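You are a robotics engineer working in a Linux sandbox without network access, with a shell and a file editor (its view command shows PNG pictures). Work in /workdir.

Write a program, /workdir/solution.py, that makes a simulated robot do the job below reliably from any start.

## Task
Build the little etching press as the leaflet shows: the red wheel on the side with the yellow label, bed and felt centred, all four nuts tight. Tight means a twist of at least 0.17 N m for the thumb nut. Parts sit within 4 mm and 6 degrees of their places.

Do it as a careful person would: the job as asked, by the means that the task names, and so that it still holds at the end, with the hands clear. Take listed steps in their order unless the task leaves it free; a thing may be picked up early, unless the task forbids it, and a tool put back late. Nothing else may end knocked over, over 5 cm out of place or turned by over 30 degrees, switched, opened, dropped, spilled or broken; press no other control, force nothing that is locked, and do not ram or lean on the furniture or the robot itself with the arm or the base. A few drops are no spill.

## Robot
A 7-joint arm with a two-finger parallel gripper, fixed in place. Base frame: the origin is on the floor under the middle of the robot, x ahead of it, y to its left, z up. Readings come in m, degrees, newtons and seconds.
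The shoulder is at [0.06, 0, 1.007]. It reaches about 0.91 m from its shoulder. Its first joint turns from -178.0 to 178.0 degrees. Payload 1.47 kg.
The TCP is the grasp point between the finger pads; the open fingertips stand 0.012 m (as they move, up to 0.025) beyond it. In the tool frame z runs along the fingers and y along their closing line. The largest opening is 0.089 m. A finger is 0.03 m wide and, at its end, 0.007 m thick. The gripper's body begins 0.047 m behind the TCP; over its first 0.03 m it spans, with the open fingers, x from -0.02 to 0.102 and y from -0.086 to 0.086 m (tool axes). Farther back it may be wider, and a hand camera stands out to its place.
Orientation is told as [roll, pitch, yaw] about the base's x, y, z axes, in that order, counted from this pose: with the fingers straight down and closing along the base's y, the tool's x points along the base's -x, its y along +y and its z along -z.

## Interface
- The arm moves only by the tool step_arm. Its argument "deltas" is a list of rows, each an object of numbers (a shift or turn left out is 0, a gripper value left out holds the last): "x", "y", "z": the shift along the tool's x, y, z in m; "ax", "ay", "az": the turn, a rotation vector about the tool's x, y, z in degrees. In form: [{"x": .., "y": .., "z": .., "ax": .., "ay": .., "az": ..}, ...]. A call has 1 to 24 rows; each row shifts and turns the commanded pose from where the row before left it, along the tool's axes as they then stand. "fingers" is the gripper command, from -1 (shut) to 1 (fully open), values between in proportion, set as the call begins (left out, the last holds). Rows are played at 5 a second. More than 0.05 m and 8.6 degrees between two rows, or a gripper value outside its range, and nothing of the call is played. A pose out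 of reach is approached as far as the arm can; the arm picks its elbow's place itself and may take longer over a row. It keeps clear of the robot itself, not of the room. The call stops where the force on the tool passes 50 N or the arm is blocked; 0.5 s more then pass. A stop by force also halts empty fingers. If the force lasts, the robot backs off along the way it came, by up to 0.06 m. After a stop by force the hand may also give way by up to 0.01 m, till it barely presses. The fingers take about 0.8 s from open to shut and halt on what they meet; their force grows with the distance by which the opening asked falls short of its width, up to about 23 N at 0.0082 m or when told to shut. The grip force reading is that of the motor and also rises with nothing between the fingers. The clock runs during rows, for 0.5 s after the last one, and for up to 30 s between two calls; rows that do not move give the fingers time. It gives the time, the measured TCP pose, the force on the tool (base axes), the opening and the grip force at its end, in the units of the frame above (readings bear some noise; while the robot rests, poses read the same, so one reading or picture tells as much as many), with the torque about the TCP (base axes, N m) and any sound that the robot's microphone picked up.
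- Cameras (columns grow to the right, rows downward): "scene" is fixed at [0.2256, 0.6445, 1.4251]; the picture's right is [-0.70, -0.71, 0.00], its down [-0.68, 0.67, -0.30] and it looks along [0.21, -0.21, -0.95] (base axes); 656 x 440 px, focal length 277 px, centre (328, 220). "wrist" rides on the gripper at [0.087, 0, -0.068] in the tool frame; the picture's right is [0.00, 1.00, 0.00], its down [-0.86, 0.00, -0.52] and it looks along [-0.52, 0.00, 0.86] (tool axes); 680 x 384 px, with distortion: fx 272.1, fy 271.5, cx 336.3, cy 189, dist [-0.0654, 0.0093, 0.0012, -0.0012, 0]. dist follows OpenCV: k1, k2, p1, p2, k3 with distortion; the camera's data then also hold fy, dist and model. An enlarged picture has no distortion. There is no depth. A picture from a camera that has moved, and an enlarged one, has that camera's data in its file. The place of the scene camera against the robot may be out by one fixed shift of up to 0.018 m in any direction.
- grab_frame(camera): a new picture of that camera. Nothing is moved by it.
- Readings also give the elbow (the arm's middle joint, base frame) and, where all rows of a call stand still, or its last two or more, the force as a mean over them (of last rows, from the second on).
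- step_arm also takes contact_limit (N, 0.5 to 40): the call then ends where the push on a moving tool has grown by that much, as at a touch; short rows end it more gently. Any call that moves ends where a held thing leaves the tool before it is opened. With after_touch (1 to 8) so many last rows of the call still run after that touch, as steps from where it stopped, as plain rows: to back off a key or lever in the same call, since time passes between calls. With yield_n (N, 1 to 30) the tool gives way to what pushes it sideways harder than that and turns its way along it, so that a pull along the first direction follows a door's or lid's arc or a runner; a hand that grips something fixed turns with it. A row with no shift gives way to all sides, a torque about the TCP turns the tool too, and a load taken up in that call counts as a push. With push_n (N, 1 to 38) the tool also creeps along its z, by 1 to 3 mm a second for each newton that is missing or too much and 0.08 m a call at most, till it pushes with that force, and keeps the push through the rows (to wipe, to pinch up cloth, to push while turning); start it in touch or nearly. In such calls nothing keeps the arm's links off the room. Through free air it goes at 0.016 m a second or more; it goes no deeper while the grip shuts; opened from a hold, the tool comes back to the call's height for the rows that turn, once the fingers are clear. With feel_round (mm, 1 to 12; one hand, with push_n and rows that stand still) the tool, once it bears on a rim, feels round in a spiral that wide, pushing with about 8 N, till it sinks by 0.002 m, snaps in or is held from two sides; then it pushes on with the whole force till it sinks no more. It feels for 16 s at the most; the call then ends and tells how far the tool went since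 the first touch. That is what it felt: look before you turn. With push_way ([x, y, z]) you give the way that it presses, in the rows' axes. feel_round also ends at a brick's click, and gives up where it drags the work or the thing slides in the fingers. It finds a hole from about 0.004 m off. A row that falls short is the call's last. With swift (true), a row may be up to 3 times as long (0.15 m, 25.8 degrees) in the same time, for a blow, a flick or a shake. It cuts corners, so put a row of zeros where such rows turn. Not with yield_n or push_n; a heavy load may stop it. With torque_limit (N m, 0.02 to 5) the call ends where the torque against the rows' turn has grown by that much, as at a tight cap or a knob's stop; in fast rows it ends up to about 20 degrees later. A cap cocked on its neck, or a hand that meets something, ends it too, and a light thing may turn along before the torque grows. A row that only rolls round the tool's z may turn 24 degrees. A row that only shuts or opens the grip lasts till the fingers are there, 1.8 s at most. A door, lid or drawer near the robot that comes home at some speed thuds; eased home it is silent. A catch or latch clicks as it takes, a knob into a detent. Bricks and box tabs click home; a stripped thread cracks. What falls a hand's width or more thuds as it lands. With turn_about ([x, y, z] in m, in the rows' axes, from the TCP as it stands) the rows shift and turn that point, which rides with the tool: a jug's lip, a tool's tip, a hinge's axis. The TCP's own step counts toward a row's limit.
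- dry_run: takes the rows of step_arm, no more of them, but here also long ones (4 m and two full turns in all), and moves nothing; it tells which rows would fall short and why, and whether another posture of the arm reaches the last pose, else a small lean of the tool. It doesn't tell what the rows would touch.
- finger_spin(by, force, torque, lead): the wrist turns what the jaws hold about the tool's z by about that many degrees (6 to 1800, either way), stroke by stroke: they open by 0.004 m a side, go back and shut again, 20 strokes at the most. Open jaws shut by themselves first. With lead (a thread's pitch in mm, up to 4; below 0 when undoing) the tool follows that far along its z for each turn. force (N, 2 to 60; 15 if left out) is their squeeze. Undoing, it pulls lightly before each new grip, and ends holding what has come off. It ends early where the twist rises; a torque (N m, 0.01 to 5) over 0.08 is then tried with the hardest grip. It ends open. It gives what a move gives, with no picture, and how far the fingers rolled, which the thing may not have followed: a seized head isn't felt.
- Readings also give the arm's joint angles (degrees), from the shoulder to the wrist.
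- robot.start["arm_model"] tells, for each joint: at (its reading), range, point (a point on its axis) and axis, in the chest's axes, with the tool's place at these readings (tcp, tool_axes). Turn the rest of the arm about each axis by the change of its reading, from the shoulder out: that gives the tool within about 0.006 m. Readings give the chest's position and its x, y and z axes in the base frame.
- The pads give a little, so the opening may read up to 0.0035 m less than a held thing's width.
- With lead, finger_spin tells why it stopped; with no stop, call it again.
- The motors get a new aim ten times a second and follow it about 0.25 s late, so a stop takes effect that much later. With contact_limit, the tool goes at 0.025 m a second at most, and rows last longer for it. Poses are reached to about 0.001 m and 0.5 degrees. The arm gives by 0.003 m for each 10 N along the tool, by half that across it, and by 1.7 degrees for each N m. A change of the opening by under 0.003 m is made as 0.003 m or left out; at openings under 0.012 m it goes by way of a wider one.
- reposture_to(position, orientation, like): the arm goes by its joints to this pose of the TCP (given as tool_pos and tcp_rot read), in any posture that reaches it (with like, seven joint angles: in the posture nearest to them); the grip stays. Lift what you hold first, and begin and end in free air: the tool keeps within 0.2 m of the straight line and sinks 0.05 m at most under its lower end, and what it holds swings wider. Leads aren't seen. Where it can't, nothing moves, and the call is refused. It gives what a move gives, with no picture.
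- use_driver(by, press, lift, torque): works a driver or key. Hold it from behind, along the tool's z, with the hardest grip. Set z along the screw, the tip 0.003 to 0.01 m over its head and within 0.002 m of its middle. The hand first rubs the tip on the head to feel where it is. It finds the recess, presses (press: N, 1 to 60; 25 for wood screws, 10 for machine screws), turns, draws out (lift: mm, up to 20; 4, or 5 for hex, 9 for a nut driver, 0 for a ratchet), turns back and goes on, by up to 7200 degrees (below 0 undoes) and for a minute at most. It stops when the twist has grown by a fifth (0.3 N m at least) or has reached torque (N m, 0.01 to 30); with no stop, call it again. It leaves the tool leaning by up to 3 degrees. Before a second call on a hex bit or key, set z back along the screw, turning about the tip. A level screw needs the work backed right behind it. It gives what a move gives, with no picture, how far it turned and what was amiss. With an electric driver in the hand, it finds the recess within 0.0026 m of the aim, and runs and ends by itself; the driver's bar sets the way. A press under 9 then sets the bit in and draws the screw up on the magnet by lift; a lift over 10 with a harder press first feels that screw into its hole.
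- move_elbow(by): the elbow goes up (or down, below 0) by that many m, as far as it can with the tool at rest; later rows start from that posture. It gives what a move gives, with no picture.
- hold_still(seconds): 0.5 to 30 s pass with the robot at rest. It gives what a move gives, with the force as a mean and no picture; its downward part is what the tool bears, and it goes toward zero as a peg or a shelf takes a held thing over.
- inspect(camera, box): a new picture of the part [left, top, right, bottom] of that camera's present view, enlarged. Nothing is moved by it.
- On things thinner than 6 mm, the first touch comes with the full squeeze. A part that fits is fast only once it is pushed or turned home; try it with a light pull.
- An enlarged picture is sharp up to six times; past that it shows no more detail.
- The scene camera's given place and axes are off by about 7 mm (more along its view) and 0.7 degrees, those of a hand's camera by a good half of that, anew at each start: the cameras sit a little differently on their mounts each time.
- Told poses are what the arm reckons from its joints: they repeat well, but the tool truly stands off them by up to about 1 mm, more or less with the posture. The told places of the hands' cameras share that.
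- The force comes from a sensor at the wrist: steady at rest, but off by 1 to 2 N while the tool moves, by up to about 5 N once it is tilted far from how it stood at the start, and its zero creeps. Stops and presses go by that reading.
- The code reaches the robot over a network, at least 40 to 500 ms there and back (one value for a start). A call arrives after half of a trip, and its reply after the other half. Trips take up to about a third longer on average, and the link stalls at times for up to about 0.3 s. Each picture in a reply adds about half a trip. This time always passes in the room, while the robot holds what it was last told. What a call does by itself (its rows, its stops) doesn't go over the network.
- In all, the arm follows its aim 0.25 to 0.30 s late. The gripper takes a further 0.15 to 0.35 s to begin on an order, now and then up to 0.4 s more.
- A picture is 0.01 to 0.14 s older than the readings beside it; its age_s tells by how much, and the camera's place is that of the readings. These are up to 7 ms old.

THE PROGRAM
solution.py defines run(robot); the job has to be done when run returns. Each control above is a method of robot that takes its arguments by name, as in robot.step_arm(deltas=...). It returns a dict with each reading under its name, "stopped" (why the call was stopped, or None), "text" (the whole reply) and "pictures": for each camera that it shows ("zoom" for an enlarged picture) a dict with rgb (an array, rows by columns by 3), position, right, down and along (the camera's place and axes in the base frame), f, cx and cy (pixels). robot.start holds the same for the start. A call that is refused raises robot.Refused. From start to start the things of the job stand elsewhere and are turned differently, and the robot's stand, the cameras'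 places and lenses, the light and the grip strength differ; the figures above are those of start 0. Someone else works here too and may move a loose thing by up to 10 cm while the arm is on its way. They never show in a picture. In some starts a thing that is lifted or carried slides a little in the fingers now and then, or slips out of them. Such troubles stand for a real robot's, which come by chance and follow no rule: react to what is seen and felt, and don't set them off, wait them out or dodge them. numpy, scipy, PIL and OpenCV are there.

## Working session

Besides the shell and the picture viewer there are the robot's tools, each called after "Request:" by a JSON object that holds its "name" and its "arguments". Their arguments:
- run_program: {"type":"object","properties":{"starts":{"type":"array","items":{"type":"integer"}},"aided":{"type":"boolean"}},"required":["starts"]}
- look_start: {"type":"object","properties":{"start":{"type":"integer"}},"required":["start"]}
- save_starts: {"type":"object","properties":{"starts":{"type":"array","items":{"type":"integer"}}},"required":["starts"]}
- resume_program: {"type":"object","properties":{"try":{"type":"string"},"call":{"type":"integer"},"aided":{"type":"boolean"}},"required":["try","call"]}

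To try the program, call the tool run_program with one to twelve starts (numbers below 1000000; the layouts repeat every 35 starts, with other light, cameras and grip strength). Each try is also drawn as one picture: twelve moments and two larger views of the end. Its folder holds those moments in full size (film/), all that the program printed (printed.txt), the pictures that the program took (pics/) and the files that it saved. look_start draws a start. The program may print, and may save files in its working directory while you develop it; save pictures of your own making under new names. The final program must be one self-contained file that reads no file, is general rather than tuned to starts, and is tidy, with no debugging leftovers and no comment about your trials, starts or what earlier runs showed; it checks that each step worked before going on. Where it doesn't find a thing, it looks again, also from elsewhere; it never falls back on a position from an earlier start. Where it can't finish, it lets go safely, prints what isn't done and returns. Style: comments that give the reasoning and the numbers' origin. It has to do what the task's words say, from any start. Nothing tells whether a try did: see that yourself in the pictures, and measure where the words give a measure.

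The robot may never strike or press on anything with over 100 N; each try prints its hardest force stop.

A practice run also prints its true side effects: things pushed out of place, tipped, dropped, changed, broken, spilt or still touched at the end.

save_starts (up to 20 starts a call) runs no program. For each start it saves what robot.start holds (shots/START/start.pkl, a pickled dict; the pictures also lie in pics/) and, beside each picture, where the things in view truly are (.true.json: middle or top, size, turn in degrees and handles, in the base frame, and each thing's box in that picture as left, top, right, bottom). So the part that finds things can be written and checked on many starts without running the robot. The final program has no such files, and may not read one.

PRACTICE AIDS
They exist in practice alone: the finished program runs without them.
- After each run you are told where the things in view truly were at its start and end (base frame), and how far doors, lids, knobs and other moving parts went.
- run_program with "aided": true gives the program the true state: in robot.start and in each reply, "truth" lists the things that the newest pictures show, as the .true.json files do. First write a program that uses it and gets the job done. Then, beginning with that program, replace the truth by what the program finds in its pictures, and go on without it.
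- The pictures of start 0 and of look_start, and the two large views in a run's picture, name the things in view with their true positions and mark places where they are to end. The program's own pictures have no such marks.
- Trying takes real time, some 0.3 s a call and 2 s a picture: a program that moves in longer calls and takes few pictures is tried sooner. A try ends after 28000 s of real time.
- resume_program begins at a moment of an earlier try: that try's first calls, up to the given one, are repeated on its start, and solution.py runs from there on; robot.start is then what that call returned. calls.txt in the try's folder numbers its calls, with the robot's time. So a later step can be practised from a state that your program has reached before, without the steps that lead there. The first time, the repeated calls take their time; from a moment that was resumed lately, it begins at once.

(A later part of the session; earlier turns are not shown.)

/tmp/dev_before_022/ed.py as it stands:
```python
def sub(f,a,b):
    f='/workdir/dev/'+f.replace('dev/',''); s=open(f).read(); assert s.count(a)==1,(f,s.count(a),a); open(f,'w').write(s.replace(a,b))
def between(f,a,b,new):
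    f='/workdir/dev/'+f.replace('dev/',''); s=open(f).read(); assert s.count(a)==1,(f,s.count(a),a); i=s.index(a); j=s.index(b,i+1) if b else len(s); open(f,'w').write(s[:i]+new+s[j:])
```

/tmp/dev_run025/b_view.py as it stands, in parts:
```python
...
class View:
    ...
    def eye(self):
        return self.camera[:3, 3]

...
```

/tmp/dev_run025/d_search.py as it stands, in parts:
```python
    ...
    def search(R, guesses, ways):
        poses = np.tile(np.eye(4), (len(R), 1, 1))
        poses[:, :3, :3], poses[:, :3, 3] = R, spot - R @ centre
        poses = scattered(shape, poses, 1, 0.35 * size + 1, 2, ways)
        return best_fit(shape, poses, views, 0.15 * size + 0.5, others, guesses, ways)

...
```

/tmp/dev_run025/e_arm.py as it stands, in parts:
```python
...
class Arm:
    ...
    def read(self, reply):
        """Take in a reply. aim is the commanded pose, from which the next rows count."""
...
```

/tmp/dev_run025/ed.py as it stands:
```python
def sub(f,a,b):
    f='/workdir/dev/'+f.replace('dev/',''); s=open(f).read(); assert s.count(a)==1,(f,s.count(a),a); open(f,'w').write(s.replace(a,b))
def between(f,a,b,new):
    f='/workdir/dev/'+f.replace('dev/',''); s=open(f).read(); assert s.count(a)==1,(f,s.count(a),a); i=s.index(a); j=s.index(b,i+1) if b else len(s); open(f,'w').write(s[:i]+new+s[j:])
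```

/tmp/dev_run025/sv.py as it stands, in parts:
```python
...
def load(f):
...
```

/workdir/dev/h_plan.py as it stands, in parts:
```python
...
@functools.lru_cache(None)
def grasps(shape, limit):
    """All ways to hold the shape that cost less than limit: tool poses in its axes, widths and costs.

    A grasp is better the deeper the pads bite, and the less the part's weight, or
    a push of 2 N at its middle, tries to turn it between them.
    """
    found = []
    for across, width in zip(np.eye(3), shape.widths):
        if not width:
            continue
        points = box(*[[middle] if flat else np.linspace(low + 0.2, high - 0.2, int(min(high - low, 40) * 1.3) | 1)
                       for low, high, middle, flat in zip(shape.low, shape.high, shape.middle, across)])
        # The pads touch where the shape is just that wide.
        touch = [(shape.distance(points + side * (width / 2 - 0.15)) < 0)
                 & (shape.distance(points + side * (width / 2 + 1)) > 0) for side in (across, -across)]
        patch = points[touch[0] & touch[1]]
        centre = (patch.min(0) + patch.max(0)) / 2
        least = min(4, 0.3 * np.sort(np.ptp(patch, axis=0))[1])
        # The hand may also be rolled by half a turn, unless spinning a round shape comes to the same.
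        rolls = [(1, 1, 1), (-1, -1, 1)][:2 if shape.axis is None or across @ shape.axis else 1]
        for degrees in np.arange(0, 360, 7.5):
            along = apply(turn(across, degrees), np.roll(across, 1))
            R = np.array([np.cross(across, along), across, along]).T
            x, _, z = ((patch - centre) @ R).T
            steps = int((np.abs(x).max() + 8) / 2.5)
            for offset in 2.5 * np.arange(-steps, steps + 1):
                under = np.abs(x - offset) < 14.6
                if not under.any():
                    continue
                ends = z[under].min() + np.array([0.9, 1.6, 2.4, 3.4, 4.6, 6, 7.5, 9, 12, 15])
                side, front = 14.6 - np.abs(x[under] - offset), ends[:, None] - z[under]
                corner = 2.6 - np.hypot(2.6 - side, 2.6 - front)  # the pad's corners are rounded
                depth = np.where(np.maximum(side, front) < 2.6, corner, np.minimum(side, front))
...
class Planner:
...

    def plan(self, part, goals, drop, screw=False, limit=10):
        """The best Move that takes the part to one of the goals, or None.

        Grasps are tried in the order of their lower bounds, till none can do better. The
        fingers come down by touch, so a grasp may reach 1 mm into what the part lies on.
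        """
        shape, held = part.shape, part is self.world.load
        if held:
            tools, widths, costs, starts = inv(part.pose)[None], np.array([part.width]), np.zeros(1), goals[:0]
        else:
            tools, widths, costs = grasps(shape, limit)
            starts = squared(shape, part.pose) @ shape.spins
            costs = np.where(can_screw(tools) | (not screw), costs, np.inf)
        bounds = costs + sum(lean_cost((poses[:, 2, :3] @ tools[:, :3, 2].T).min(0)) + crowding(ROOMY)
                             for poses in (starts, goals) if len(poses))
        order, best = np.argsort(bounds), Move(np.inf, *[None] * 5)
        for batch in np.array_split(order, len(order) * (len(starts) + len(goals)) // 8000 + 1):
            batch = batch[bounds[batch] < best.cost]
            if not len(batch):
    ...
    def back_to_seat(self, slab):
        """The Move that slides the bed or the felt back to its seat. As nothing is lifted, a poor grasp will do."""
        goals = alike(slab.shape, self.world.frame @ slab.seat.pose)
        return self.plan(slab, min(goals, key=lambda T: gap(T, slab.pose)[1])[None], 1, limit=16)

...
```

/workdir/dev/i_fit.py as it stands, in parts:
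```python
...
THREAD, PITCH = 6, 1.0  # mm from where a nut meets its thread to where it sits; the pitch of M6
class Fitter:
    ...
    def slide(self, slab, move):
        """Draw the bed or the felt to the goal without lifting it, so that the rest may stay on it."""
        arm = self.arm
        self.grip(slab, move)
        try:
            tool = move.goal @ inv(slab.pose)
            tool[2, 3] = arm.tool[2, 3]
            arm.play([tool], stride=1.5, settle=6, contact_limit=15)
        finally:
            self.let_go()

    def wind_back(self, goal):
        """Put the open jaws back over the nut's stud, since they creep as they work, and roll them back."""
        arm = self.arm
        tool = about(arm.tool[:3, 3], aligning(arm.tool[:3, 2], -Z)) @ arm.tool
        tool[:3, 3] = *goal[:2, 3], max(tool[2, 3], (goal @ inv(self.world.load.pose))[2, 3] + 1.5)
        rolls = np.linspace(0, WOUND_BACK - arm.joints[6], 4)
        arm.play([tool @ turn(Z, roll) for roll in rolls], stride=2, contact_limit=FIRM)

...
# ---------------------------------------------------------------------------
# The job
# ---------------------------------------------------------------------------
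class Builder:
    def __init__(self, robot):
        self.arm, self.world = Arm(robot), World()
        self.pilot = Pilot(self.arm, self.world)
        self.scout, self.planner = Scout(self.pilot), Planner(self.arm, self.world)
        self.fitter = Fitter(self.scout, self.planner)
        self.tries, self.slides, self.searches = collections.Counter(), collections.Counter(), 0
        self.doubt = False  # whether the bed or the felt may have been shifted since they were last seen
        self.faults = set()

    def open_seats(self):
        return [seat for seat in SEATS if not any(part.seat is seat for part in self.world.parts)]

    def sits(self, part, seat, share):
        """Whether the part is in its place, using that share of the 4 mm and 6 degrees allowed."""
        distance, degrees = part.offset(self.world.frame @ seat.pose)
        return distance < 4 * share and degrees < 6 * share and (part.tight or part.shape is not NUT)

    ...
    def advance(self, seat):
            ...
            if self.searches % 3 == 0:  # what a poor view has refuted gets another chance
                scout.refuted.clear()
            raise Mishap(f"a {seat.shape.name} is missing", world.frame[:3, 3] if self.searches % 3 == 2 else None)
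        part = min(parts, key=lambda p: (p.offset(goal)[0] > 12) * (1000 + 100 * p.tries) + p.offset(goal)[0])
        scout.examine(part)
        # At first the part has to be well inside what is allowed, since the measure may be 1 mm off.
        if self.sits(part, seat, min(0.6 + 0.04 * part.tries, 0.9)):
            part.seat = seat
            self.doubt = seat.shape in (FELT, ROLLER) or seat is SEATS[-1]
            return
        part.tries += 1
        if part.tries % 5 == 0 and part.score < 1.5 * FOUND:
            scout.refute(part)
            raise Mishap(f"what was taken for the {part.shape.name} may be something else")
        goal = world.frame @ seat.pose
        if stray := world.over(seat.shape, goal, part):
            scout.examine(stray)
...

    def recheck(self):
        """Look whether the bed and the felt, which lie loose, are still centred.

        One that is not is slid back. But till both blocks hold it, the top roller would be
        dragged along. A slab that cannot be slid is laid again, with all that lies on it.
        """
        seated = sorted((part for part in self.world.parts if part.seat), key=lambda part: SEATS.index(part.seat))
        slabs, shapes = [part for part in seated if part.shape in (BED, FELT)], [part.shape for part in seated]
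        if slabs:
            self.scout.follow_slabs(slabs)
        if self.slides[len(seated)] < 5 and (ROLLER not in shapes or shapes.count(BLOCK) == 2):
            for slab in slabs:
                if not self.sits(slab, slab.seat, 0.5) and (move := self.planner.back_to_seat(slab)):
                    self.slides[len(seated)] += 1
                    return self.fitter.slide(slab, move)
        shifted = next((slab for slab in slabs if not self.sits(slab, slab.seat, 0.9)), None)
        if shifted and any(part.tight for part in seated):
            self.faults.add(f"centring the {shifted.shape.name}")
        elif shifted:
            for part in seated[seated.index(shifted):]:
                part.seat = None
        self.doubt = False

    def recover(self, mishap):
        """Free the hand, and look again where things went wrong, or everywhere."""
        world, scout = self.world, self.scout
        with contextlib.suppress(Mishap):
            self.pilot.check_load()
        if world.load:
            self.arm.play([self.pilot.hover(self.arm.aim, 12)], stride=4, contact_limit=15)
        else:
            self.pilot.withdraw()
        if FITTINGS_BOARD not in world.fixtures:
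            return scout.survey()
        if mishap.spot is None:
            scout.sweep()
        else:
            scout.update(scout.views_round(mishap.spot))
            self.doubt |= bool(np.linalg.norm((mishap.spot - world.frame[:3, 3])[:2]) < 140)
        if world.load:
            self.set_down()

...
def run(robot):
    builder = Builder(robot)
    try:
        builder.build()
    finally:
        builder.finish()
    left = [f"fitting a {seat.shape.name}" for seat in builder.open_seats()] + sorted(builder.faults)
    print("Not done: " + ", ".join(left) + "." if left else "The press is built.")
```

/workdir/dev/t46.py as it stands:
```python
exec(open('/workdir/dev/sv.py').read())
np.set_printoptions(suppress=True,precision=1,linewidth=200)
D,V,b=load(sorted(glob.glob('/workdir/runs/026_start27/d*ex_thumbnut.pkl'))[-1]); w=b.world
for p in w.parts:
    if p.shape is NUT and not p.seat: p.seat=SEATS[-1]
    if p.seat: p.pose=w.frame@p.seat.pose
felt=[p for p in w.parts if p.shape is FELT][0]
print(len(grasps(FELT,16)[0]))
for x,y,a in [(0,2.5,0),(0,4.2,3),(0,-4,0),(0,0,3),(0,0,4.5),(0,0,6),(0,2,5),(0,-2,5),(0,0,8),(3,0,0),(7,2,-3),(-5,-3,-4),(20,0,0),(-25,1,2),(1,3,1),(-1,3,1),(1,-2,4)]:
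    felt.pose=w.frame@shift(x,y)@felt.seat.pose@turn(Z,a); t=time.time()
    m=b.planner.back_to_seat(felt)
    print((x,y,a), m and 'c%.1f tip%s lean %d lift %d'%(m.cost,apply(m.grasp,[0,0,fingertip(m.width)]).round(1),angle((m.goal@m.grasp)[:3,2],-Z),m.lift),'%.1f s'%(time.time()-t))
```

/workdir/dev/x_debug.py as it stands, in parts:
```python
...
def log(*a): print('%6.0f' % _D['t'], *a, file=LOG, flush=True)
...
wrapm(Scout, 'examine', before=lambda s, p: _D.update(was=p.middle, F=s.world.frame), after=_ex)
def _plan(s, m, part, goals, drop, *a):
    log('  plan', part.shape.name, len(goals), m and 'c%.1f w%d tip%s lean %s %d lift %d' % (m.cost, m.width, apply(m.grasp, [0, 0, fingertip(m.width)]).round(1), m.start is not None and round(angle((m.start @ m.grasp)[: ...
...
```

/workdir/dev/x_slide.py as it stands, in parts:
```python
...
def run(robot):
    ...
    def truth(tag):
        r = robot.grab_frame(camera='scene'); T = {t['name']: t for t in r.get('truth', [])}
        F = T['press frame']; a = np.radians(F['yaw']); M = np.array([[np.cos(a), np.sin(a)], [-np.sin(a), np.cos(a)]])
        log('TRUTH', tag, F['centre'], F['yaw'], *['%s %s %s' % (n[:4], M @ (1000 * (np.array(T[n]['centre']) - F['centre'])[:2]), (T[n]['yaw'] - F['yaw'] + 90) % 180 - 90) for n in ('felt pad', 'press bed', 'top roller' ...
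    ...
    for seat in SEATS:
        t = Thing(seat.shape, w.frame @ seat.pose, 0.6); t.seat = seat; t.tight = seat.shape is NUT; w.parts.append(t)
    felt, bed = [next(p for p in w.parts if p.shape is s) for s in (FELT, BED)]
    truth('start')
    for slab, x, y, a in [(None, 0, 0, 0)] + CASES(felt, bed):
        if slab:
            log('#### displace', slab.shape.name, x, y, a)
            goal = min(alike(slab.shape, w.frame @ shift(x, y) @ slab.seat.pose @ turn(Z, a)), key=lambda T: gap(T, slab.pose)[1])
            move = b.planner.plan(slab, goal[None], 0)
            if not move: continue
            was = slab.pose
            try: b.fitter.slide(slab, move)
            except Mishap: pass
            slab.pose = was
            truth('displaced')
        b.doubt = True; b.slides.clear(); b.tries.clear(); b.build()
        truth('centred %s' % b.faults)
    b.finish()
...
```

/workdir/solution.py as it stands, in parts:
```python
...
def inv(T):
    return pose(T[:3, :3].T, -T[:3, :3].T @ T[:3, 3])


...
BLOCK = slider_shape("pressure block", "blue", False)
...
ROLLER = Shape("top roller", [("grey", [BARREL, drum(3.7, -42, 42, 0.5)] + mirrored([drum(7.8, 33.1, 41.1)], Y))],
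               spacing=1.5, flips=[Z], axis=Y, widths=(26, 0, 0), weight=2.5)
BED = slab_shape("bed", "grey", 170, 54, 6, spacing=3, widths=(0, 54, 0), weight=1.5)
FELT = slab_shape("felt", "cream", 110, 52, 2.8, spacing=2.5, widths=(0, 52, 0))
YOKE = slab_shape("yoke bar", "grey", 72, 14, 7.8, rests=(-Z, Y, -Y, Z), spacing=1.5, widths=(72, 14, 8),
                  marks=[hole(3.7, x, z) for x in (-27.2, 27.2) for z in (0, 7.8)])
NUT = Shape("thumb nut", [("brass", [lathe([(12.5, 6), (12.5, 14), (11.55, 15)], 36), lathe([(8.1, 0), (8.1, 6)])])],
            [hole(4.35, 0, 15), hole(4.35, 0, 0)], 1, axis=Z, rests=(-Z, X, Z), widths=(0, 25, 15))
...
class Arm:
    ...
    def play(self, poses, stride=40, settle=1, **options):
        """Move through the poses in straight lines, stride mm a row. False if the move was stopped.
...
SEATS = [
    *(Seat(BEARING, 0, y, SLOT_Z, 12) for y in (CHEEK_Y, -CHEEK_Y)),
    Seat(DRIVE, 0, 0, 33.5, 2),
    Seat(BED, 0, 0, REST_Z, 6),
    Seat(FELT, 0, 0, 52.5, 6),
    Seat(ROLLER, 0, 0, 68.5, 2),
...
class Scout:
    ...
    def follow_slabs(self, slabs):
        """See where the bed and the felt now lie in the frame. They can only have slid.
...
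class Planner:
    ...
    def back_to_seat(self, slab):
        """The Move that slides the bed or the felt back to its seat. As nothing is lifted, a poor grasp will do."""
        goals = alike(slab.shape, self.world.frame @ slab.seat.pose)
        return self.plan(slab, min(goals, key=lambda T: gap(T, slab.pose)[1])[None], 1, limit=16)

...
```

```bash
cd /workdir && python - <<'EOF'
exec(open('/workdir/dev/ed.py').read())
between('h_plan.py','def grasps(shape, limit):','    for across, width in zip(np.eye(3), shape.widths):','''def grasps(shape, sliding):
    """All fair ways to hold the shape: tool poses in its axes, widths and costs.

    A grasp is better the deeper the pads bite, and the less the part's weight, or
    a push of 2 N at its middle, tries to turn it between them. For sliding, where
    nothing can fall, a poorer one will do, with less of the pads on the part.
    """
    found, (overhang, limit) = [], (11, 16) if sliding else (8, 10)
''')
sub('h_plan.py','np.abs(x).max() + 8) / 2.5','np.abs(x).max() + overhang) / 2.5')
sub('h_plan.py','screw=False, limit=10):','screw=False, sliding=False):')
sub('h_plan.py','costs = grasps(shape, limit)','costs = grasps(shape, sliding)')
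sub('h_plan.py',''' As nothing is lifted, a poor grasp will do."""''','''"""''')
sub('h_plan.py','[None], 1, limit=16)','[None], 1, sliding=True)')
sub('x_debug.py','def _plan(s, m, part, goals, drop, *a):','def _plan(s, m, part, goals, drop, *a, **k):')
sub('x_slide.py','b.planner.plan(slab, goal[None], 0)','b.planner.plan(slab, goal[None], 1, sliding=True)')
EOF
sed -i 's/grasps(FELT,16)/grasps(FELT,True)/' dev/t46.py; python dev/t46.py; ./build.sh dev/x_debug.py dev/x_slide.py
```

```text
31712
(0, 2.5, 0) c10.9 tip[-62.5   0.   -0.5] lean 0 lift 0 0.9 s
(0, 4.2, 3) c10.9 tip[-62.5   0.   -0.5] lean 0 lift 0 0.8 s
(0, -4, 0) c10.9 tip[-62.5   0.   -0.5] lean 0 lift 0 0.9 s
(0, 0, 3) c10.9 tip[-62.5   0.   -0.5] lean 0 lift 0 0.8 s
(0, 0, 4.5) c11.9 tip[-62.5   0.   -0.5] lean 0 lift 0 0.7 s
(0, 0, 6) c12.2 tip[65.   0.  -0.5] lean 0 lift 0 0.8 s
(0, 2, 5) c12.2 tip[65.   0.  -0.5] lean 0 lift 0 0.8 s
(0, -2, 5) c12.2 tip[65.   0.  -0.5] lean 0 lift 0 0.8 s
(0, 0, 8) c12.2 tip[65.   0.  -0.5] lean 0 lift 0 0.7 s
(3, 0, 0) c8.8 tip[62.5  0.  -1.3] lean 0 lift 1 0.7 s
(7, 2, -3) c10.9 tip[62.5  0.  -0.5] lean 0 lift 0 0.8 s
(-5, -3, -4) c10.9 tip[-62.5   0.   -0.5] lean 0 lift 0 0.8 s
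(20, 0, 0) c8.8 tip[62.5  0.  -1.3] lean 0 lift 1 0.7 s
(-25, 1, 2) c10.9 tip[-62.5   0.   -0.5] lean 0 lift 0 1.2 s
(1, 3, 1) c10.9 tip[-62.5   0.   -0.5] lean 0 lift 0 0.9 s
(-1, 3, 1) c10.9 tip[-62.5   0.   -0.5] lean 0 lift 0 0.9 s
(1, -2, 4) c10.9 tip[62.5  0.  -0.5] lean 0 lift 0 0.6 s
```

Request:
{"name": "resume_program", "arguments": {"try": "025_start27", "call": 559, "aided": true}}

```text
start 27: the program ran to its end; ended at 2771 s after 365 calls; force stops 0; side effects: none; picture: runs/031_start27/film.png
truly, at the start (base frame, m): press frame middle [0.43, 0.493, 0.795], turned -50.0 degrees; drive roller middle [0.267, 0.549, 0.778], turned -44.0 degrees; press bed middle [0.25, 0.7, 0.76], turned -44.0 degrees; felt pad middle [0.155, 0.646, 0.758], turned -44.0 degrees; top roller middle [0.221, 0.582, 0.77], turned -44.0 degrees; brass bearing middle [0.472, 0.362, 0.751], turned 63.0 degrees; pressure block middle [0.591, 0.271, 0.756], turned -45.0 degrees; yoke bar middle [0.583, 0.375, 0.761], turned -45.0 degrees; brass bearing middle [0.554, 0.308, 0.756], turned -45.0 degrees; pressure block middle [0.655, 0.13, 0.748], turned 45.0 degrees; yoke bar middle [0.658, 0.3, 0.761], turned -45.0 degrees; thumb nut middle [0.47, 0.301, 0.755], turned -45.0 degrees; thumb nut middle [0.508, 0.263, 0.755], turned -45.0 degrees; thumb nut middle [0.546, 0.225, 0.755], turned -45.0 degrees; thumb nut middle [0.666, 0.214, 0.749], turned 10.0 degrees; roller board middle [0.222, 0.629, 0.756], turned -44.0 degrees
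truly, at the end (base frame, m): press frame middle [0.43, 0.493, 0.795], turned -50.0 degrees; drive roller middle [0.423, 0.487, 0.774], turned -50.0 degrees; press bed middle [0.43, 0.495, 0.79], turned -50.0 degrees; felt pad middle [0.429, 0.495, 0.794], turned 129.0 degrees; top roller middle [0.43, 0.494, 0.809], turned -50.0 degrees; brass bearing middle [0.459, 0.517, 0.77], turned 130.0 degrees; yoke bar middle [0.458, 0.517, 0.837], turned -50.0 degrees; brass bearing middle [0.402, 0.47, 0.77], turned -50.0 degrees; pressure block middle [0.402, 0.47, 0.825], turned -50.0 degrees; yoke bar middle [0.402, 0.47, 0.837], turned -50.0 degrees; thumb nut middle [0.476, 0.496, 0.849], turned -57.0 degrees; thumb nut middle [0.384, 0.491, 0.849], turned -51.0 degrees; thumb nut middle [0.419, 0.449, 0.849], turned -104.0 degrees; thumb nut middle [0.441, 0.538, 0.849], turned -15.0 degrees; press leaflet middle [0.533, 0.647, 0.873], turned -46.0 degrees; fittings board middle [0.571, 0.288, 0.748], turned -45.0 degrees
```

```bash
cd /workdir && grep -v "play [N1045][o0 ]" runs/031_start27/log.txt | grep -v "play None" | cut -c1-170
```

```text
  1930 frame False [430. 493. 740.] (array([430., 493., 740.]), -50.0, 0.6) mount [-0.93  5.57 -1.45] [ 0.03 -0.17  0.03] [4.89 0.27 0.4 ]
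  1930 TRUTH start [0.43, 0.493, 0.795] -50.0 felt [-0.37  4.23] 3.0 pres [0.64 0.77] 0.0 top  [0.52 2.17] 0.0
  1942   slab bed F[ 0.   1.  46.5] up[-0.  0.  1.] yaw 0.0 err [ 0.2  2.4 -0.5] true tilt 0 yaw -50.0
  1942   slab felt F[-0.1  3.7 52.5] up[ 0. -0.  1.] yaw 3.6 err [ 0.2  1.2 -0.1] true tilt 0 yaw 133.0
  1942   plan felt 1 c11.7 w52 tip[-62.5   0.   -0.5] lean 0 0 lift 1
  1942   SLIDE felt
  1972      play 1.5  F [-1.7  0.3  0.2] M [-0.05 -0.24  0.01] F[-61.4   0.3  73.4] up[-0.  0. -1.] yaw -176.9
  1974   grip 52.0 off [-0.69  0.72 -1.69] F [-2.4 -1.3  4.5] j [ 37.   45.6  29.9  82.1 -24.5  58.8 -60.5]
  1976      play 1.5  F [-0.5  0.6  3.5] M [-0.21 -0.17  0.13] F[ 0.9  1.3 52.6] up[-0.  0.  1.] yaw 0.3
  1999   slab bed F[ 0.3  0.3 46.5] up[-0.  0.  1.] yaw -0.5 err [ 0.7  1.5 -0.4] true tilt 0 yaw -51.0
  1999   slab felt F[-0.9  2.  52.5] up[-0. -0.  1.] yaw -0.2 err [-0.7  2.5 -0. ] true tilt 0 yaw 130.0
  1999   plan felt 1 c11.1 w52 tip[62.5  0.  -0.5] lean 0 0 lift 0
  1999   SLIDE felt
  2025      play 1.5  F [-1.8 -0.2  1.9] M [-0.04 -0.2   0.  ] F[62.9  2.1 74. ] up[-0. -0. -1.] yaw 179.9
  2027   grip 52.0 off [-0.9   0.14 -1.35] F [-3.5 -1.9  6.3] j [ 26.3  39.6  26.6  90.8 -20.2  54.9 -70.2]
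  2030      play 1.5  F [0.3 1.1 2.4] M [-0.04 -0.11 -0.11] F[ 0.2  0.4 52.7] up[-0.  0.  1.] yaw -0.2
  2046   slab bed F[ 0.2  0.1 46.5] up[-0.  0.  1.] yaw -0.0 err [ 0.7  1.4 -0.4] true tilt 0 yaw -50.0
  2046   slab felt F[-0.1  0.2 52.5] up[ 0. -0.  1.] yaw -0.1 err [0.5 0.7 0. ] true tilt 0 yaw 130.0
  2046 TRUTH centred set() [0.43, 0.493, 0.795] -50.0 felt [-0.77  0.64] 0.0 pres [0. 0.] 0.0 top  [-1.29 -1.53] -1.0
  2046 #### displace felt 0 -4 0
  2046   plan felt 1 c10.9 w52 tip[-62.5   0.   -0.5] lean 0 0 lift 1
  2046   SLIDE felt
  2075      play 1.5  F [-1.1  0.   0.4] M [-0.03 -0.23 -0.01] F[-63.    0.3  73.4] up[-0. -0. -1.] yaw 0.2
  2077   grip 52.0 off [-0.89 -0.15 -1.22] F [-1.8 -0.5  3.9] j [ 55.4  41.7   4.4  82.5  -3.2  56.1 110.5]
  2080      play 1.5  F [1.1 2.5 0.3] M [-0.01 -0.23  0.2 ] F[-0.3 -2.5 52.3] up[ 0.   -0.01  1.  ] yaw 0.2
  2088 TRUTH displaced [0.43, 0.493, 0.795] -50.0 felt [ 0.89 -2.05] 0.0 pres [0. 0.] -1.0 top  [ 0.12 -1.41] 0.0
  2105   slab bed F[ 0.3 -0.3 46.5] up[-0.  0.  1.] yaw -0.4 err [ 0.5  1.1 -0.4] true tilt 0 yaw -51.0
  2105   slab felt F[ 1.1 -2.4 52.5] up[ 0. -0.  1.] yaw -0.3 err [0.3 1.2 0. ] true tilt 0 yaw 130.0
  2105   plan felt 1 c11.0 w52 tip[-62.5   0.   -0.5] lean 0 0 lift 0
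  2105   SLIDE felt
  2124      play 1.5  F [-1.4 -0.1  0.3] M [ 0.02 -0.21  0.01] F[-61.9  -2.8  73.4] up[ 0. -0. -1.] yaw -179.7
  2126   grip 52.0 off [ 1.    0.19 -1.48] F [-1.4  0.6  3.1] j [ 37.9  44.5  28.4  83.3 -23.3  57.8 -57.7]
  2129      play 1.5  F [-2.8 -1.5  4.3] M [ 0.06 -0.34 -0.06] F[ 0.1 -0.6 52.1] up[0. 0. 1.] yaw 0.2
  2146   slab bed F[ 0.9  0.1 46.5] up[-0.  0.  1.] yaw -0.1 err [-0.2  1.  -0.3] true tilt 0 yaw -50.0
  2146   slab felt F[ 1.4 -0.2 52.5] up[ 0. -0.  1.] yaw 0.1 err [0.9 1.5 0.1] true tilt 0 yaw 130.0
  2146 TRUTH centred set() [0.43, 0.493, 0.795] -50.0 felt [ 0.77 -0.64] 0.0 pres [0.64 0.77] 0.0 top  [0. 0.] 0.0
  2146 #### displace felt 0 0 6
  2146   plan felt 1 c12.3 w52 tip[65.   0.  -0.5] lean 0 0 lift 1
  2146   SLIDE felt
  2176      play 1.5  F [-1.5 -0.1 -0.2] M [ 0.02 -0.23  0.01] F[65.3 -0.1 73.2] up[-0. -0. -1.] yaw 0.1
  2178   grip 52.0 off [-1.1  -0.46 -1.24] F [-2.4 -1.   3.6] j [43.7 35.9  4.2 92.3 -3.  52.  99.1]
  2181      play 1.5  F [-2.6  0.   0.1] M [-0.02 -0.16  0.  ] F[-0.5  0.2 52.4] up[-0.  0.  1.] yaw 5.7
  2189 TRUTH displaced [0.43, 0.493, 0.795] -50.0 felt [0. 0.] 6.0 pres [0.64 0.77] 0.0 top  [-0.12  1.41] 0.0
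  2205   slab bed F[ 0.5  0.4 46.5] up[-0.  0.  1.] yaw 0.4 err [-0.1  1.5 -0.3] true tilt 0 yaw -50.0
  2205   slab felt F[-0.9  0.5 52.5] up[-0.  0.  1.] yaw 6.7 err [0.2 2.7 0.1] true tilt 0 yaw 136.0
  2205   plan felt 1 c12.3 w52 tip[-65.    0.   -0.5] lean 0 0 lift 0
  2205   SLIDE felt
  2234      play 1.5  F [-1.8 -0.6  2. ] M [ 0.06 -0.24  0.01] F[-65.1  -7.   74.8] up[ 0. -0. -1.] yaw 6.8
  2236   grip 52.0 off [ 0.26 -0.99 -1.14] F [-0.9  0.9  3.2] j [ 55.9  40.    4.2  85.6  -3.4  53.9 104.8]
  2239      play 1.5  F [-3.3  0.8  2.3] M [ 0.05 -0.29  0.04] F[-1.1 -0.3 52.8] up[ 0.   -0.01  1.  ] yaw -0.1
  2261   slab bed F[ 0.5  0.1 46.5] up[-0.  0.  1.] yaw -0.8 err [-0.4  1.1 -0.3] true tilt 0 yaw -51.0
  2261   slab felt F[ 0.6 -0.4 52.5] up[ 0. -0.  1.] yaw -1.3 err [0.3 0.7 0.1] true tilt 0 yaw 128.0
  2261 TRUTH centred set() [0.43, 0.493, 0.795] -50.0 felt [0. 0.] -2.0 pres [0.64 0.77] -1.0 top  [0. 0.] -1.0
  2261 #### displace felt 7 2 -3
  2261   plan felt 1 c11.8 w52 tip[62.5  0.  -0.5] lean 0 0 lift 1
  2261   SLIDE felt
  2280      play 1.5  F [-2.1  0.1 -0.3] M [ 0.   -0.31  0.01] F[63.7 -1.9 73.7] up[ 0. -0. -1.] yaw 178.7
  2282   grip 52.0 off [-0.48  0.46 -1.53] F [-2.6 -0.7  4.5] j [ 23.3  39.5  30.1  92.3 -23.3  54.4 -67.1]
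  2284      play 1.5  F [-3.6  1.4  1.6] M [ 0.06 -0.21  0.08] F[ 5.2  1.5 52.6] up[ 0. -0.  1.] yaw -2.7
  2293 TRUTH displaced [0.43, 0.493, 0.795] -50.0 felt [4.1  1.78] -3.0 pres [2.82 0.25] -1.0 top  [0.52 2.17] 0.0
  2307   slab bed F[ 2.8  0.5 46.5] up[-0.  0.  1.] yaw -0.6 err [ 0.5  1.6 -0.3] true tilt 0 yaw -51.0
  2307   slab felt F[ 3.3  1.7 52.5] up[-0. -0.  1.] yaw -2.1 err [-0.3  1.9  0.1] true tilt 0 yaw 127.0
  2307   plan bed 1 c9.6 w54 tip[89.4  0.  -5.9] lean 7 7 lift 0
  2307   SLIDE bed
  2327      play 1.5  F [-1.7  0.4 -0.6] M [-0.05 -0.26  0.04] F[88.9  0.  62.3] up[ 0.13 -0.   -0.99] yaw -0.5
  2329   grip 54.0 off [-0.56 -0.21  0.16] F [-1.6  0.3 -0.9] j [ 47.8  37.2  -0.7  92.3  -8.9  52.  103.6]
  2331      play 1.5  F [-1.6 -0.6 -0.7] M [ 0.1  -0.3   0.02] F[-0.1 -0.5 46.6] up[-0.  0.  1.] yaw -0.1
  2354   slab bed F[ 0.2  0.2 46.5] up[-0.  0.  1.] yaw 0.3 err [ 0.8  1.6 -0.3] true tilt 0 yaw -50.0
  2354   slab felt F[ 2.4  1.4 52.5] up[ 0. -0.  1.] yaw -1.7 err [1.2 0.7 0.1] true tilt 0 yaw 128.0
  2354   plan felt 1 c11.1 w52 tip[60.   0.  -0.5] lean 0 0 lift 0
  2354   SLIDE felt
  2384      play 1.5  F [-1.4  0.3 -0.7] M [-0.04 -0.21  0.02] F[61.9 -0.6 73.4] up[ 0. -0. -1.] yaw -1.6
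  2386   grip 52.0 off [-0.59 -0.56 -1.19] F [-2.3 -0.8  3.2] j [ 44.7  35.8   3.5  92.5  -2.7  51.8 101. ]
  2388      play 1.5  F [0.1 0.2 2.2] M [-0.01 -0.19 -0.05] F[ 0.5  0.3 52.6] up[-0.  0.  1.] yaw 0.0
  2412   slab bed F[ 0.2  0.4 46.5] up[0. 0. 1.] yaw 0.3 err [ 0.9  1.7 -0.2] true tilt 0 yaw -50.0
  2412   slab felt F[ 0.9  0.7 52.5] up[0. 0. 1.] yaw 0.2 err [0.7 1.3 0.1] true tilt 0 yaw 130.0
  2412 TRUTH centred set() [0.43, 0.493, 0.795] -50.0 felt [0.64 0.77] 0.0 pres [0. 0.] 0.0 top  [0.64 0.77] 0.0
  2412 #### displace bed 5 0 0
  2412   plan bed 1 c9.5 w54 tip[89.4  0.  -5.9] lean 7 7 lift 0
  2412   SLIDE bed
  2441      play 1.5  F [-2.   0.3 -0.7] M [-0.03 -0.31  0.04] F[85.9  0.7 62.7] up[ 0.13  0.   -0.99] yaw 0.3
  2443   grip 54.0 off [-0.99  0.73 -0.56] F [-4.3 -1.8  0.7] j [ 46.3  37.3   1.5  92.2 -10.4  52.2 103.9]
  2446      play 1.5  F [-4.2  1.6 -0.7] M [-0.13 -0.14  0.03] F[ 3.9 -0.5 46.5] up[0.01 0.   1.  ] yaw 0.4
  2453 TRUTH displaced [0.43, 0.493, 0.795] -50.0 felt [7.04 0.62] 0.0 pres [7.04 0.62] 0.0 top  [-0.77  0.64] 0.0
  2461   slab bed F[ 6.2  0.3 46.5] up[-0.  0.  1.] yaw 0.4 err [-0.4  2.4 -0.2] true tilt 0 yaw -50.0
  2461   slab felt F[ 6.9  0.2 52.5] up[-0. -0.  1.] yaw 0.7 err [0.1 1.8 0.2] true tilt 0 yaw 130.0
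  2461   plan bed 1 c9.5 w54 tip[89.4  0.  -5.9] lean 8 7 lift 0
  2461   SLIDE bed
  2482      play 1.5  F [-1.9  0.6 -0.3] M [-0.08 -0.29  0.03] F[92.6  0.4 62.9] up[ 0.13  0.   -0.99] yaw 0.4
  2484   grip 54.0 off [-0.03  0.72 -0.5 ] F [-2.5  0.  -0.2] j [ 44.3  37.1   3.3  92.5 -12.1  52.  104.3]
  2487      play 1.5  F [-3.1 -1.8  0.1] M [-0.01 -0.32  0.06] F[-0.3 -0.  46.4] up[-0.  0.  1.] yaw -0.1
  2508   slab bed F[ 0.7  1.1 46.5] up[-0. -0.  1.] yaw -0.3 err [ 0.6  1.7 -0.2] true tilt 0 yaw -50.0
  2508   slab felt F[ 1.5  1.1 52.5] up[ 0. -0.  1.] yaw -0.2 err [1.1 0.1 0.2] true tilt 0 yaw 130.0
  2508 TRUTH centred set() [0.43, 0.493, 0.795] -50.0 felt [-0.12  1.41] 0.0 pres [0.64 0.77] 0.0 top  [-0.12  1.41] 0.0
  2508 #### displace felt -5 -3 -4
  2508   plan felt 1 c10.9 w52 tip[-62.5   0.   -0.5] lean 0 0 lift 1
  2508   SLIDE felt
  2527      play 1.5  F [-1.7  0.7 -0.5] M [-0.09 -0.26  0.01] F[-60.8   0.7  73.3] up[-0.01  0.   -1.  ] yaw 179.8
  2529   grip 52.0 off [ 0.06 -0.67 -1.15] F [-2.6 -0.8  3.3] j [ 33.1  47.3  35.5  81.9 -29.1  60.1 -55.2]
  2532      play 1.5  F [0.3 0.2 1.8] M [-0.16 -0.26  0.08] F[-4.7 -2.3 52.7] up[-0.  0.  1.] yaw -3.7
  2540 TRUTH displaced [0.43, 0.493, 0.795] -50.0 felt [-6.28 -1.26] -4.0 pres [-2.82 -0.25] -1.0 top  [ 0.12 -1.41] -1.0
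  2554   slab bed F[-2.7  0.2 46.5] up[-0.  0.  1.] yaw -0.8 err [ 0.7  1.7 -0.2] true tilt 0 yaw -51.0
  2554   slab felt F[-5.3 -1.8 52.5] up[0. 0. 1.] yaw -3.9 err [0.6 0.4 0.2] true tilt 0 yaw 126.0
  2554   plan bed 1 c9.7 w54 tip[-89.4   0.   -5.9] lean 7 7 lift 0
  2554   SLIDE bed
  2582      play 1.5  F [-1.6  0.9 -0.2] M [-0.12 -0.23  0.  ] F[-88.7   1.   62.7] up[-0.13  0.   -0.99] yaw 179.5
  2584   grip 54.0 off [-0.46 -1.   -0.25] F [-3.6 -0.5  0.5] j [ 32.7  48.9  35.9  83.2 -23.9  53.9 -57.5]
  2586      play 1.5  F [-1.4  1.3 -0.3] M [-0.21 -0.25 -0.01] F[ 0.6  0.4 47.2] up[-0.  0.  1.] yaw -0.0
  2602   slab bed F[ 0.5  0.3 46.5] up[-0.  0.  1.] yaw -0.2 err [-0.1  1.5 -0.2] true tilt 0 yaw -50.0
  2602   slab felt F[-2.5 -1.7 52.5] up[-0. -0.  1.] yaw -3.2 err [0.4 0.4 0.2] true tilt 0 yaw 126.0
  2602   plan felt 1 c11.1 w52 tip[-60.    0.   -0.5] lean 0 0 lift 0
  2602   SLIDE felt
  2632      play 1.5 stopped in row 9: the force on the tool changed by as much a F [-2.   0.3  0.2] M [-0.08 -0.26  0.03] F[-63.1   2.6  74.4] up[-0. -0. -1.] yaw -3.1
  2635   grip 52.0 off [-1.27 -0.88 -1.3 ] F [-3.3  0.1 -0.3] j [ 51.8  42.3   9.3  81.9  -7.3  56.4 116.3]
  2637      play 1.5  F [-2.5  1.7 -0.5] M [-0.09 -0.26  0.01] F[-0.6  0.1 52.4] up[0. 0. 1.] yaw 0.1
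  2661   slab bed F[ 0.1  0.9 46.5] up[0. 0. 1.] yaw -0.1 err [ 0.2  1.9 -0.2] true tilt 0 yaw -50.0
  2661   slab felt F[-1.   0.6 52.5] up[-0.  0.  1.] yaw -0.5 err [-0.7  2.5  0.2] true tilt 0 yaw 129.0
  2661 TRUTH centred set() [0.43, 0.493, 0.795] -50.0 felt [0.64 0.77] -1.0 pres [0.64 0.77] 0.0 top  [0. 0.] 0.0
  2661 #### displace bed -8 0 0
  2661   plan bed 1 c9.5 w54 tip[-89.4   0.   -5.9] lean 8 7 lift 0
  2661   SLIDE bed
  2681      play 1.5  F [-2.   0.4 -0.3] M [-0.06 -0.29  0.  ] F[-85.2   0.7  62.3] up[-0.13 -0.   -0.99] yaw -180.0
  2683   grip 54.0 off [-1.36 -0.66  0.29] F [-2.9 -0.3 -0.1] j [ 31.4  49.1  37.   83.5 -24.6  54.  -57.9]
  2686      play 1.5  F [-0.7 -0.6 -0.3] M [-0.21 -0.34 -0.01] F[-7.6  0.1 47. ] up[0. 0. 1.] yaw 0.0
  2693 TRUTH displaced [0.43, 0.493, 0.795] -50.0 felt [-8.58  0.67] -1.0 pres [-8.58  0.67] 0.0 top  [-0.77  0.64] 0.0
  2708   slab bed F[-8.7  0.6 46.5] up[-0.  0.  1.] yaw -0.3 err [ 0.2  1.4 -0.2] true tilt 0 yaw -50.0
  2708   slab felt F[-9.8  0.2 52.5] up[-0. -0.  1.] yaw -0.7 err [-0.8  2.1  0.2] true tilt 0 yaw 129.0
  2708   plan bed 1 c9.4 w54 tip[-89.4   0.   -5.9] lean 7 7 lift 0
  2708   SLIDE bed
  2737      play 1.5  F [-1.7  0.5 -0.2] M [-0.07 -0.24  0.01] F[-93.4   0.6  62.5] up[-0.13  0.   -0.99] yaw 179.7
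  2739   grip 53.6 off [-1.72 -0.39 -0.36] F [-2.3 -0.1  0.3] j [ 35.   48.1  33.2  83.2 -21.5  53.1 -58.6]
  2742      play 1.5  F [-1.2  0.2 -0.2] M [-0.1  -0.31  0.01] F[ 0.5 -0.  46.5] up[-0. -0.  1.] yaw -0.0
  2764   slab bed F[-1.6  0.7 46.5] up[-0.  0.  1.] yaw -0.2 err [-0.   1.2 -0.1] true tilt 0 yaw -50.0
  2764   slab felt F[-1.1  0.1 52.5] up[ 0. -0.  1.] yaw -0.8 err [0.8 0.4 0.3] true tilt 0 yaw 129.0
  2764 TRUTH centred set() [0.43, 0.493, 0.795] -50.0 felt [-2.17  0.52] -1.0 pres [-1.53  1.29] 0.0 top  [-0.77  0.64] 0.0
```

```bash
cd /workdir && python - <<'EOF'
import glob,re,numpy as np,collections
rows=[]
for f in sorted(glob.glob('runs/02[0-46]_*/log.txt')):
    tip=None; seq=[]
    for l in open(f):
        m=re.search(r'plan thumb nut \d+ c\S+ w25 tip\[\s*\S+\s+\S+\s+(\S+?)\s*\]',l)
        if m: tip=float(m[1])
        m=re.search(r'spin (\d+) (\S+) (.*?) ?F\[\s*(\S+)\s+(\S+)\s+(\S+?)\s*\]',l)
        if m:
            z=float(m[6])-(101+tip+25.3)
            if m[1]=='360': seq=[f[5:18]]; rows.append(seq)
            seq.append('%.1f%s'%(z,'' if not m[3] else '*' if 'rose to' in m[3] else ' '+m[3][:20]))
z=np.array([float(r[1].split('*')[0].split()[0]) for r in rows]); print(len(z),np.percentile(z,[0,5,25,50,75,90,95,99,100]))
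for r in rows:
    if float(r[1].split('*')[0].split()[0])>7.5 or any(' ' in x for x in r[1:]): print(r)
EOF
```

```text
133 [ 4.2    4.5    4.9    5.3    5.6    6.     6.3    8.608 11.4  ]
['020_start40/l', '7.7', '4.2', '1.5*', '1.5*']
['020_start40/l', '8.2', '6.4', '4.1*', '4.0']
['022_start75/l', '7.7', '4.5', '2.4*', '2.3*']
['026_start27/l', '11.4', '9.5', '11.8 the grip shut on not', '-3.1*', '-3.1*']
['026_start27/l', '8.8', '6.3', '2.3*', '2.4*']
```

```bash
cd /workdir && python - <<'EOF'
exec(open('/workdir/dev/ed.py').read())
sub('i_fit.py','''        tool[:3, 3] = *goal[:2, 3], max(tool[2, 3], (goal @ inv(self.world.load.pose))[2, 3] + 1.5)
''','''        seated = (goal @ inv(self.world.load.pose))[2, 3]
        tool[:3, 3] = *goal[:2, 3], np.clip(tool[2, 3], seated + 1.5, seated + THREAD)
''')
between('i_fit.py','''    def recheck(self):''','''    def recover(self, mishap):''','''    def slabs_off(self, share):
        """Those of the bed and the felt that were in their seats, but are now off by that share of what is allowed."""
        return [part for part in self.seated() if part.shape in SLABS and not self.sits(part, part.seat, share)]

    def recheck(self):
        """Look whether the bed and the felt, which lie loose and may creep, are still centred.

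        One that is not is slid back. But till both blocks hold it, the top roller would be
        dragged along. A slab that cannot be slid is laid again, with all that lies on it.
        """
        seated = self.seated()
        shapes = [part.shape for part in seated]
        if slabs := [part for part in seated if part.shape in SLABS]:
            self.scout.follow_slabs(slabs)
        if self.slides[len(seated)] < 4 and (ROLLER not in shapes or shapes.count(BLOCK) == 2):
            for slab in self.slabs_off(0.5):
                if move := self.planner.back_to_seat(slab):
                    self.slides[len(seated)] += 1
                    return self.fitter.slide(slab, move)
        if (shifted := self.slabs_off(0.9)) and not any(part.tight for part in seated):
            for part in seated[seated.index(shifted[0]):]:
                part.seat = None
        self.doubt = False

''')
sub('i_fit.py','''        self.faults = set()

''','''
    def seated(self):
        return [part for seat in SEATS for part in self.world.parts if part.seat is seat]

''')
sub('i_fit.py','self.doubt = seat.shape in (FELT, ROLLER) or seat is SEATS[-1]','self.doubt = seat.shape in (FELT, ROLLER, YOKE, NUT)')
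sub('i_fit.py','''    left = [f"fitting a {seat.shape.name}" for seat in builder.open_seats()] + sorted(builder.faults)
''','''    left = [f"fitting a {seat.shape.name}" for seat in builder.open_seats()]
    left += [f"centring the {slab.shape.name}" for slab in builder.slabs_off(0.9)]
    left += ["checking the bed and the felt"] * builder.doubt
''')
sub('i_fit.py','''# The job
# ---------------------------------------------------------------------------
''','''# The job
# ---------------------------------------------------------------------------
SLABS = BED, FELT


''')
sub('i_fit.py','''            arm.play([tool], stride=1.5, settle=6, contact_limit=15)
''','''            arm.play([tool], stride=1.5, settle=6, contact_limit=15)  # under the drag the arm needs time to get there
''')
sub('x_slide.py',"truth('centred %s' % b.faults)","truth('centred')")
EOF
./build.sh && awk 'length>120{print FILENAME": "FNR}' solution.py; sed -n '/^# The job/,$p' solution.py | head -60; python -m pyflakes solution.py 2>/dev/null
```

```text
# The job
# ---------------------------------------------------------------------------
SLABS = BED, FELT


class Builder:
    def __init__(self, robot):
        self.arm, self.world = Arm(robot), World()
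        self.pilot = Pilot(self.arm, self.world)
        self.scout, self.planner = Scout(self.pilot), Planner(self.arm, self.world)
        self.fitter = Fitter(self.scout, self.planner)
        self.tries, self.slides, self.searches = collections.Counter(), collections.Counter(), 0
        self.doubt = False  # whether the bed or the felt may have been shifted since they were last seen

    def seated(self):
        return [part for seat in SEATS for part in self.world.parts if part.seat is seat]

    def open_seats(self):
        return [seat for seat in SEATS if not any(part.seat is seat for part in self.world.parts)]

    def sits(self, part, seat, share):
        """Whether the part is in its place, using that share of the 4 mm and 6 degrees allowed."""
        distance, degrees = part.offset(self.world.frame @ seat.pose)
        return distance < 4 * share and degrees < 6 * share and (part.tight or part.shape is not NUT)

    def set_down(self):
        """Put the load down out of the way."""
        part = self.world.load
        move = self.planner.aside(part)
        if move and part.score >= FOUND and self.fitter.place(move):
            return self.fitter.let_go(levelled(part.shape, move.goal))
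        self.doubt = True
        self.fitter.unload(move)
        raise Mishap(f"the {part.shape.name} had to be put down by touch")

    def take(self, part, move):
        self.fitter.grip(part, move)
        self.fitter.lift()

    def clear_away(self, part, depth=0):
        """Move the part to where it is easy to take; or first move what is in its way."""
        other = self.world.over(*part, part)
        if not other and (move := self.planner.aside(part)):
            self.take(part, move)
            if self.fitter.place(move):
                self.fitter.let_go(levelled(part.shape, move.goal))
            else:
                self.set_down()
            return
        near = [other] if other else [p for p in self.world.loose(part) if clearance(*part, [p], 40) < 40]
        if not near or depth > (4 if other else 1):
            raise Mishap(f"no way was found to take the {part.shape.name}", part.middle)
        other = min(near, key=lambda p: clearance(*part, [p], 40) + 20 * p.tries)
        other.tries += 1
        self.scout.examine(other)
        self.clear_away(other, depth + 1)

    def advance(self, seat):
        """Do the next thing toward filling the seat."""
        world, scout = self.world, self.scout
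```

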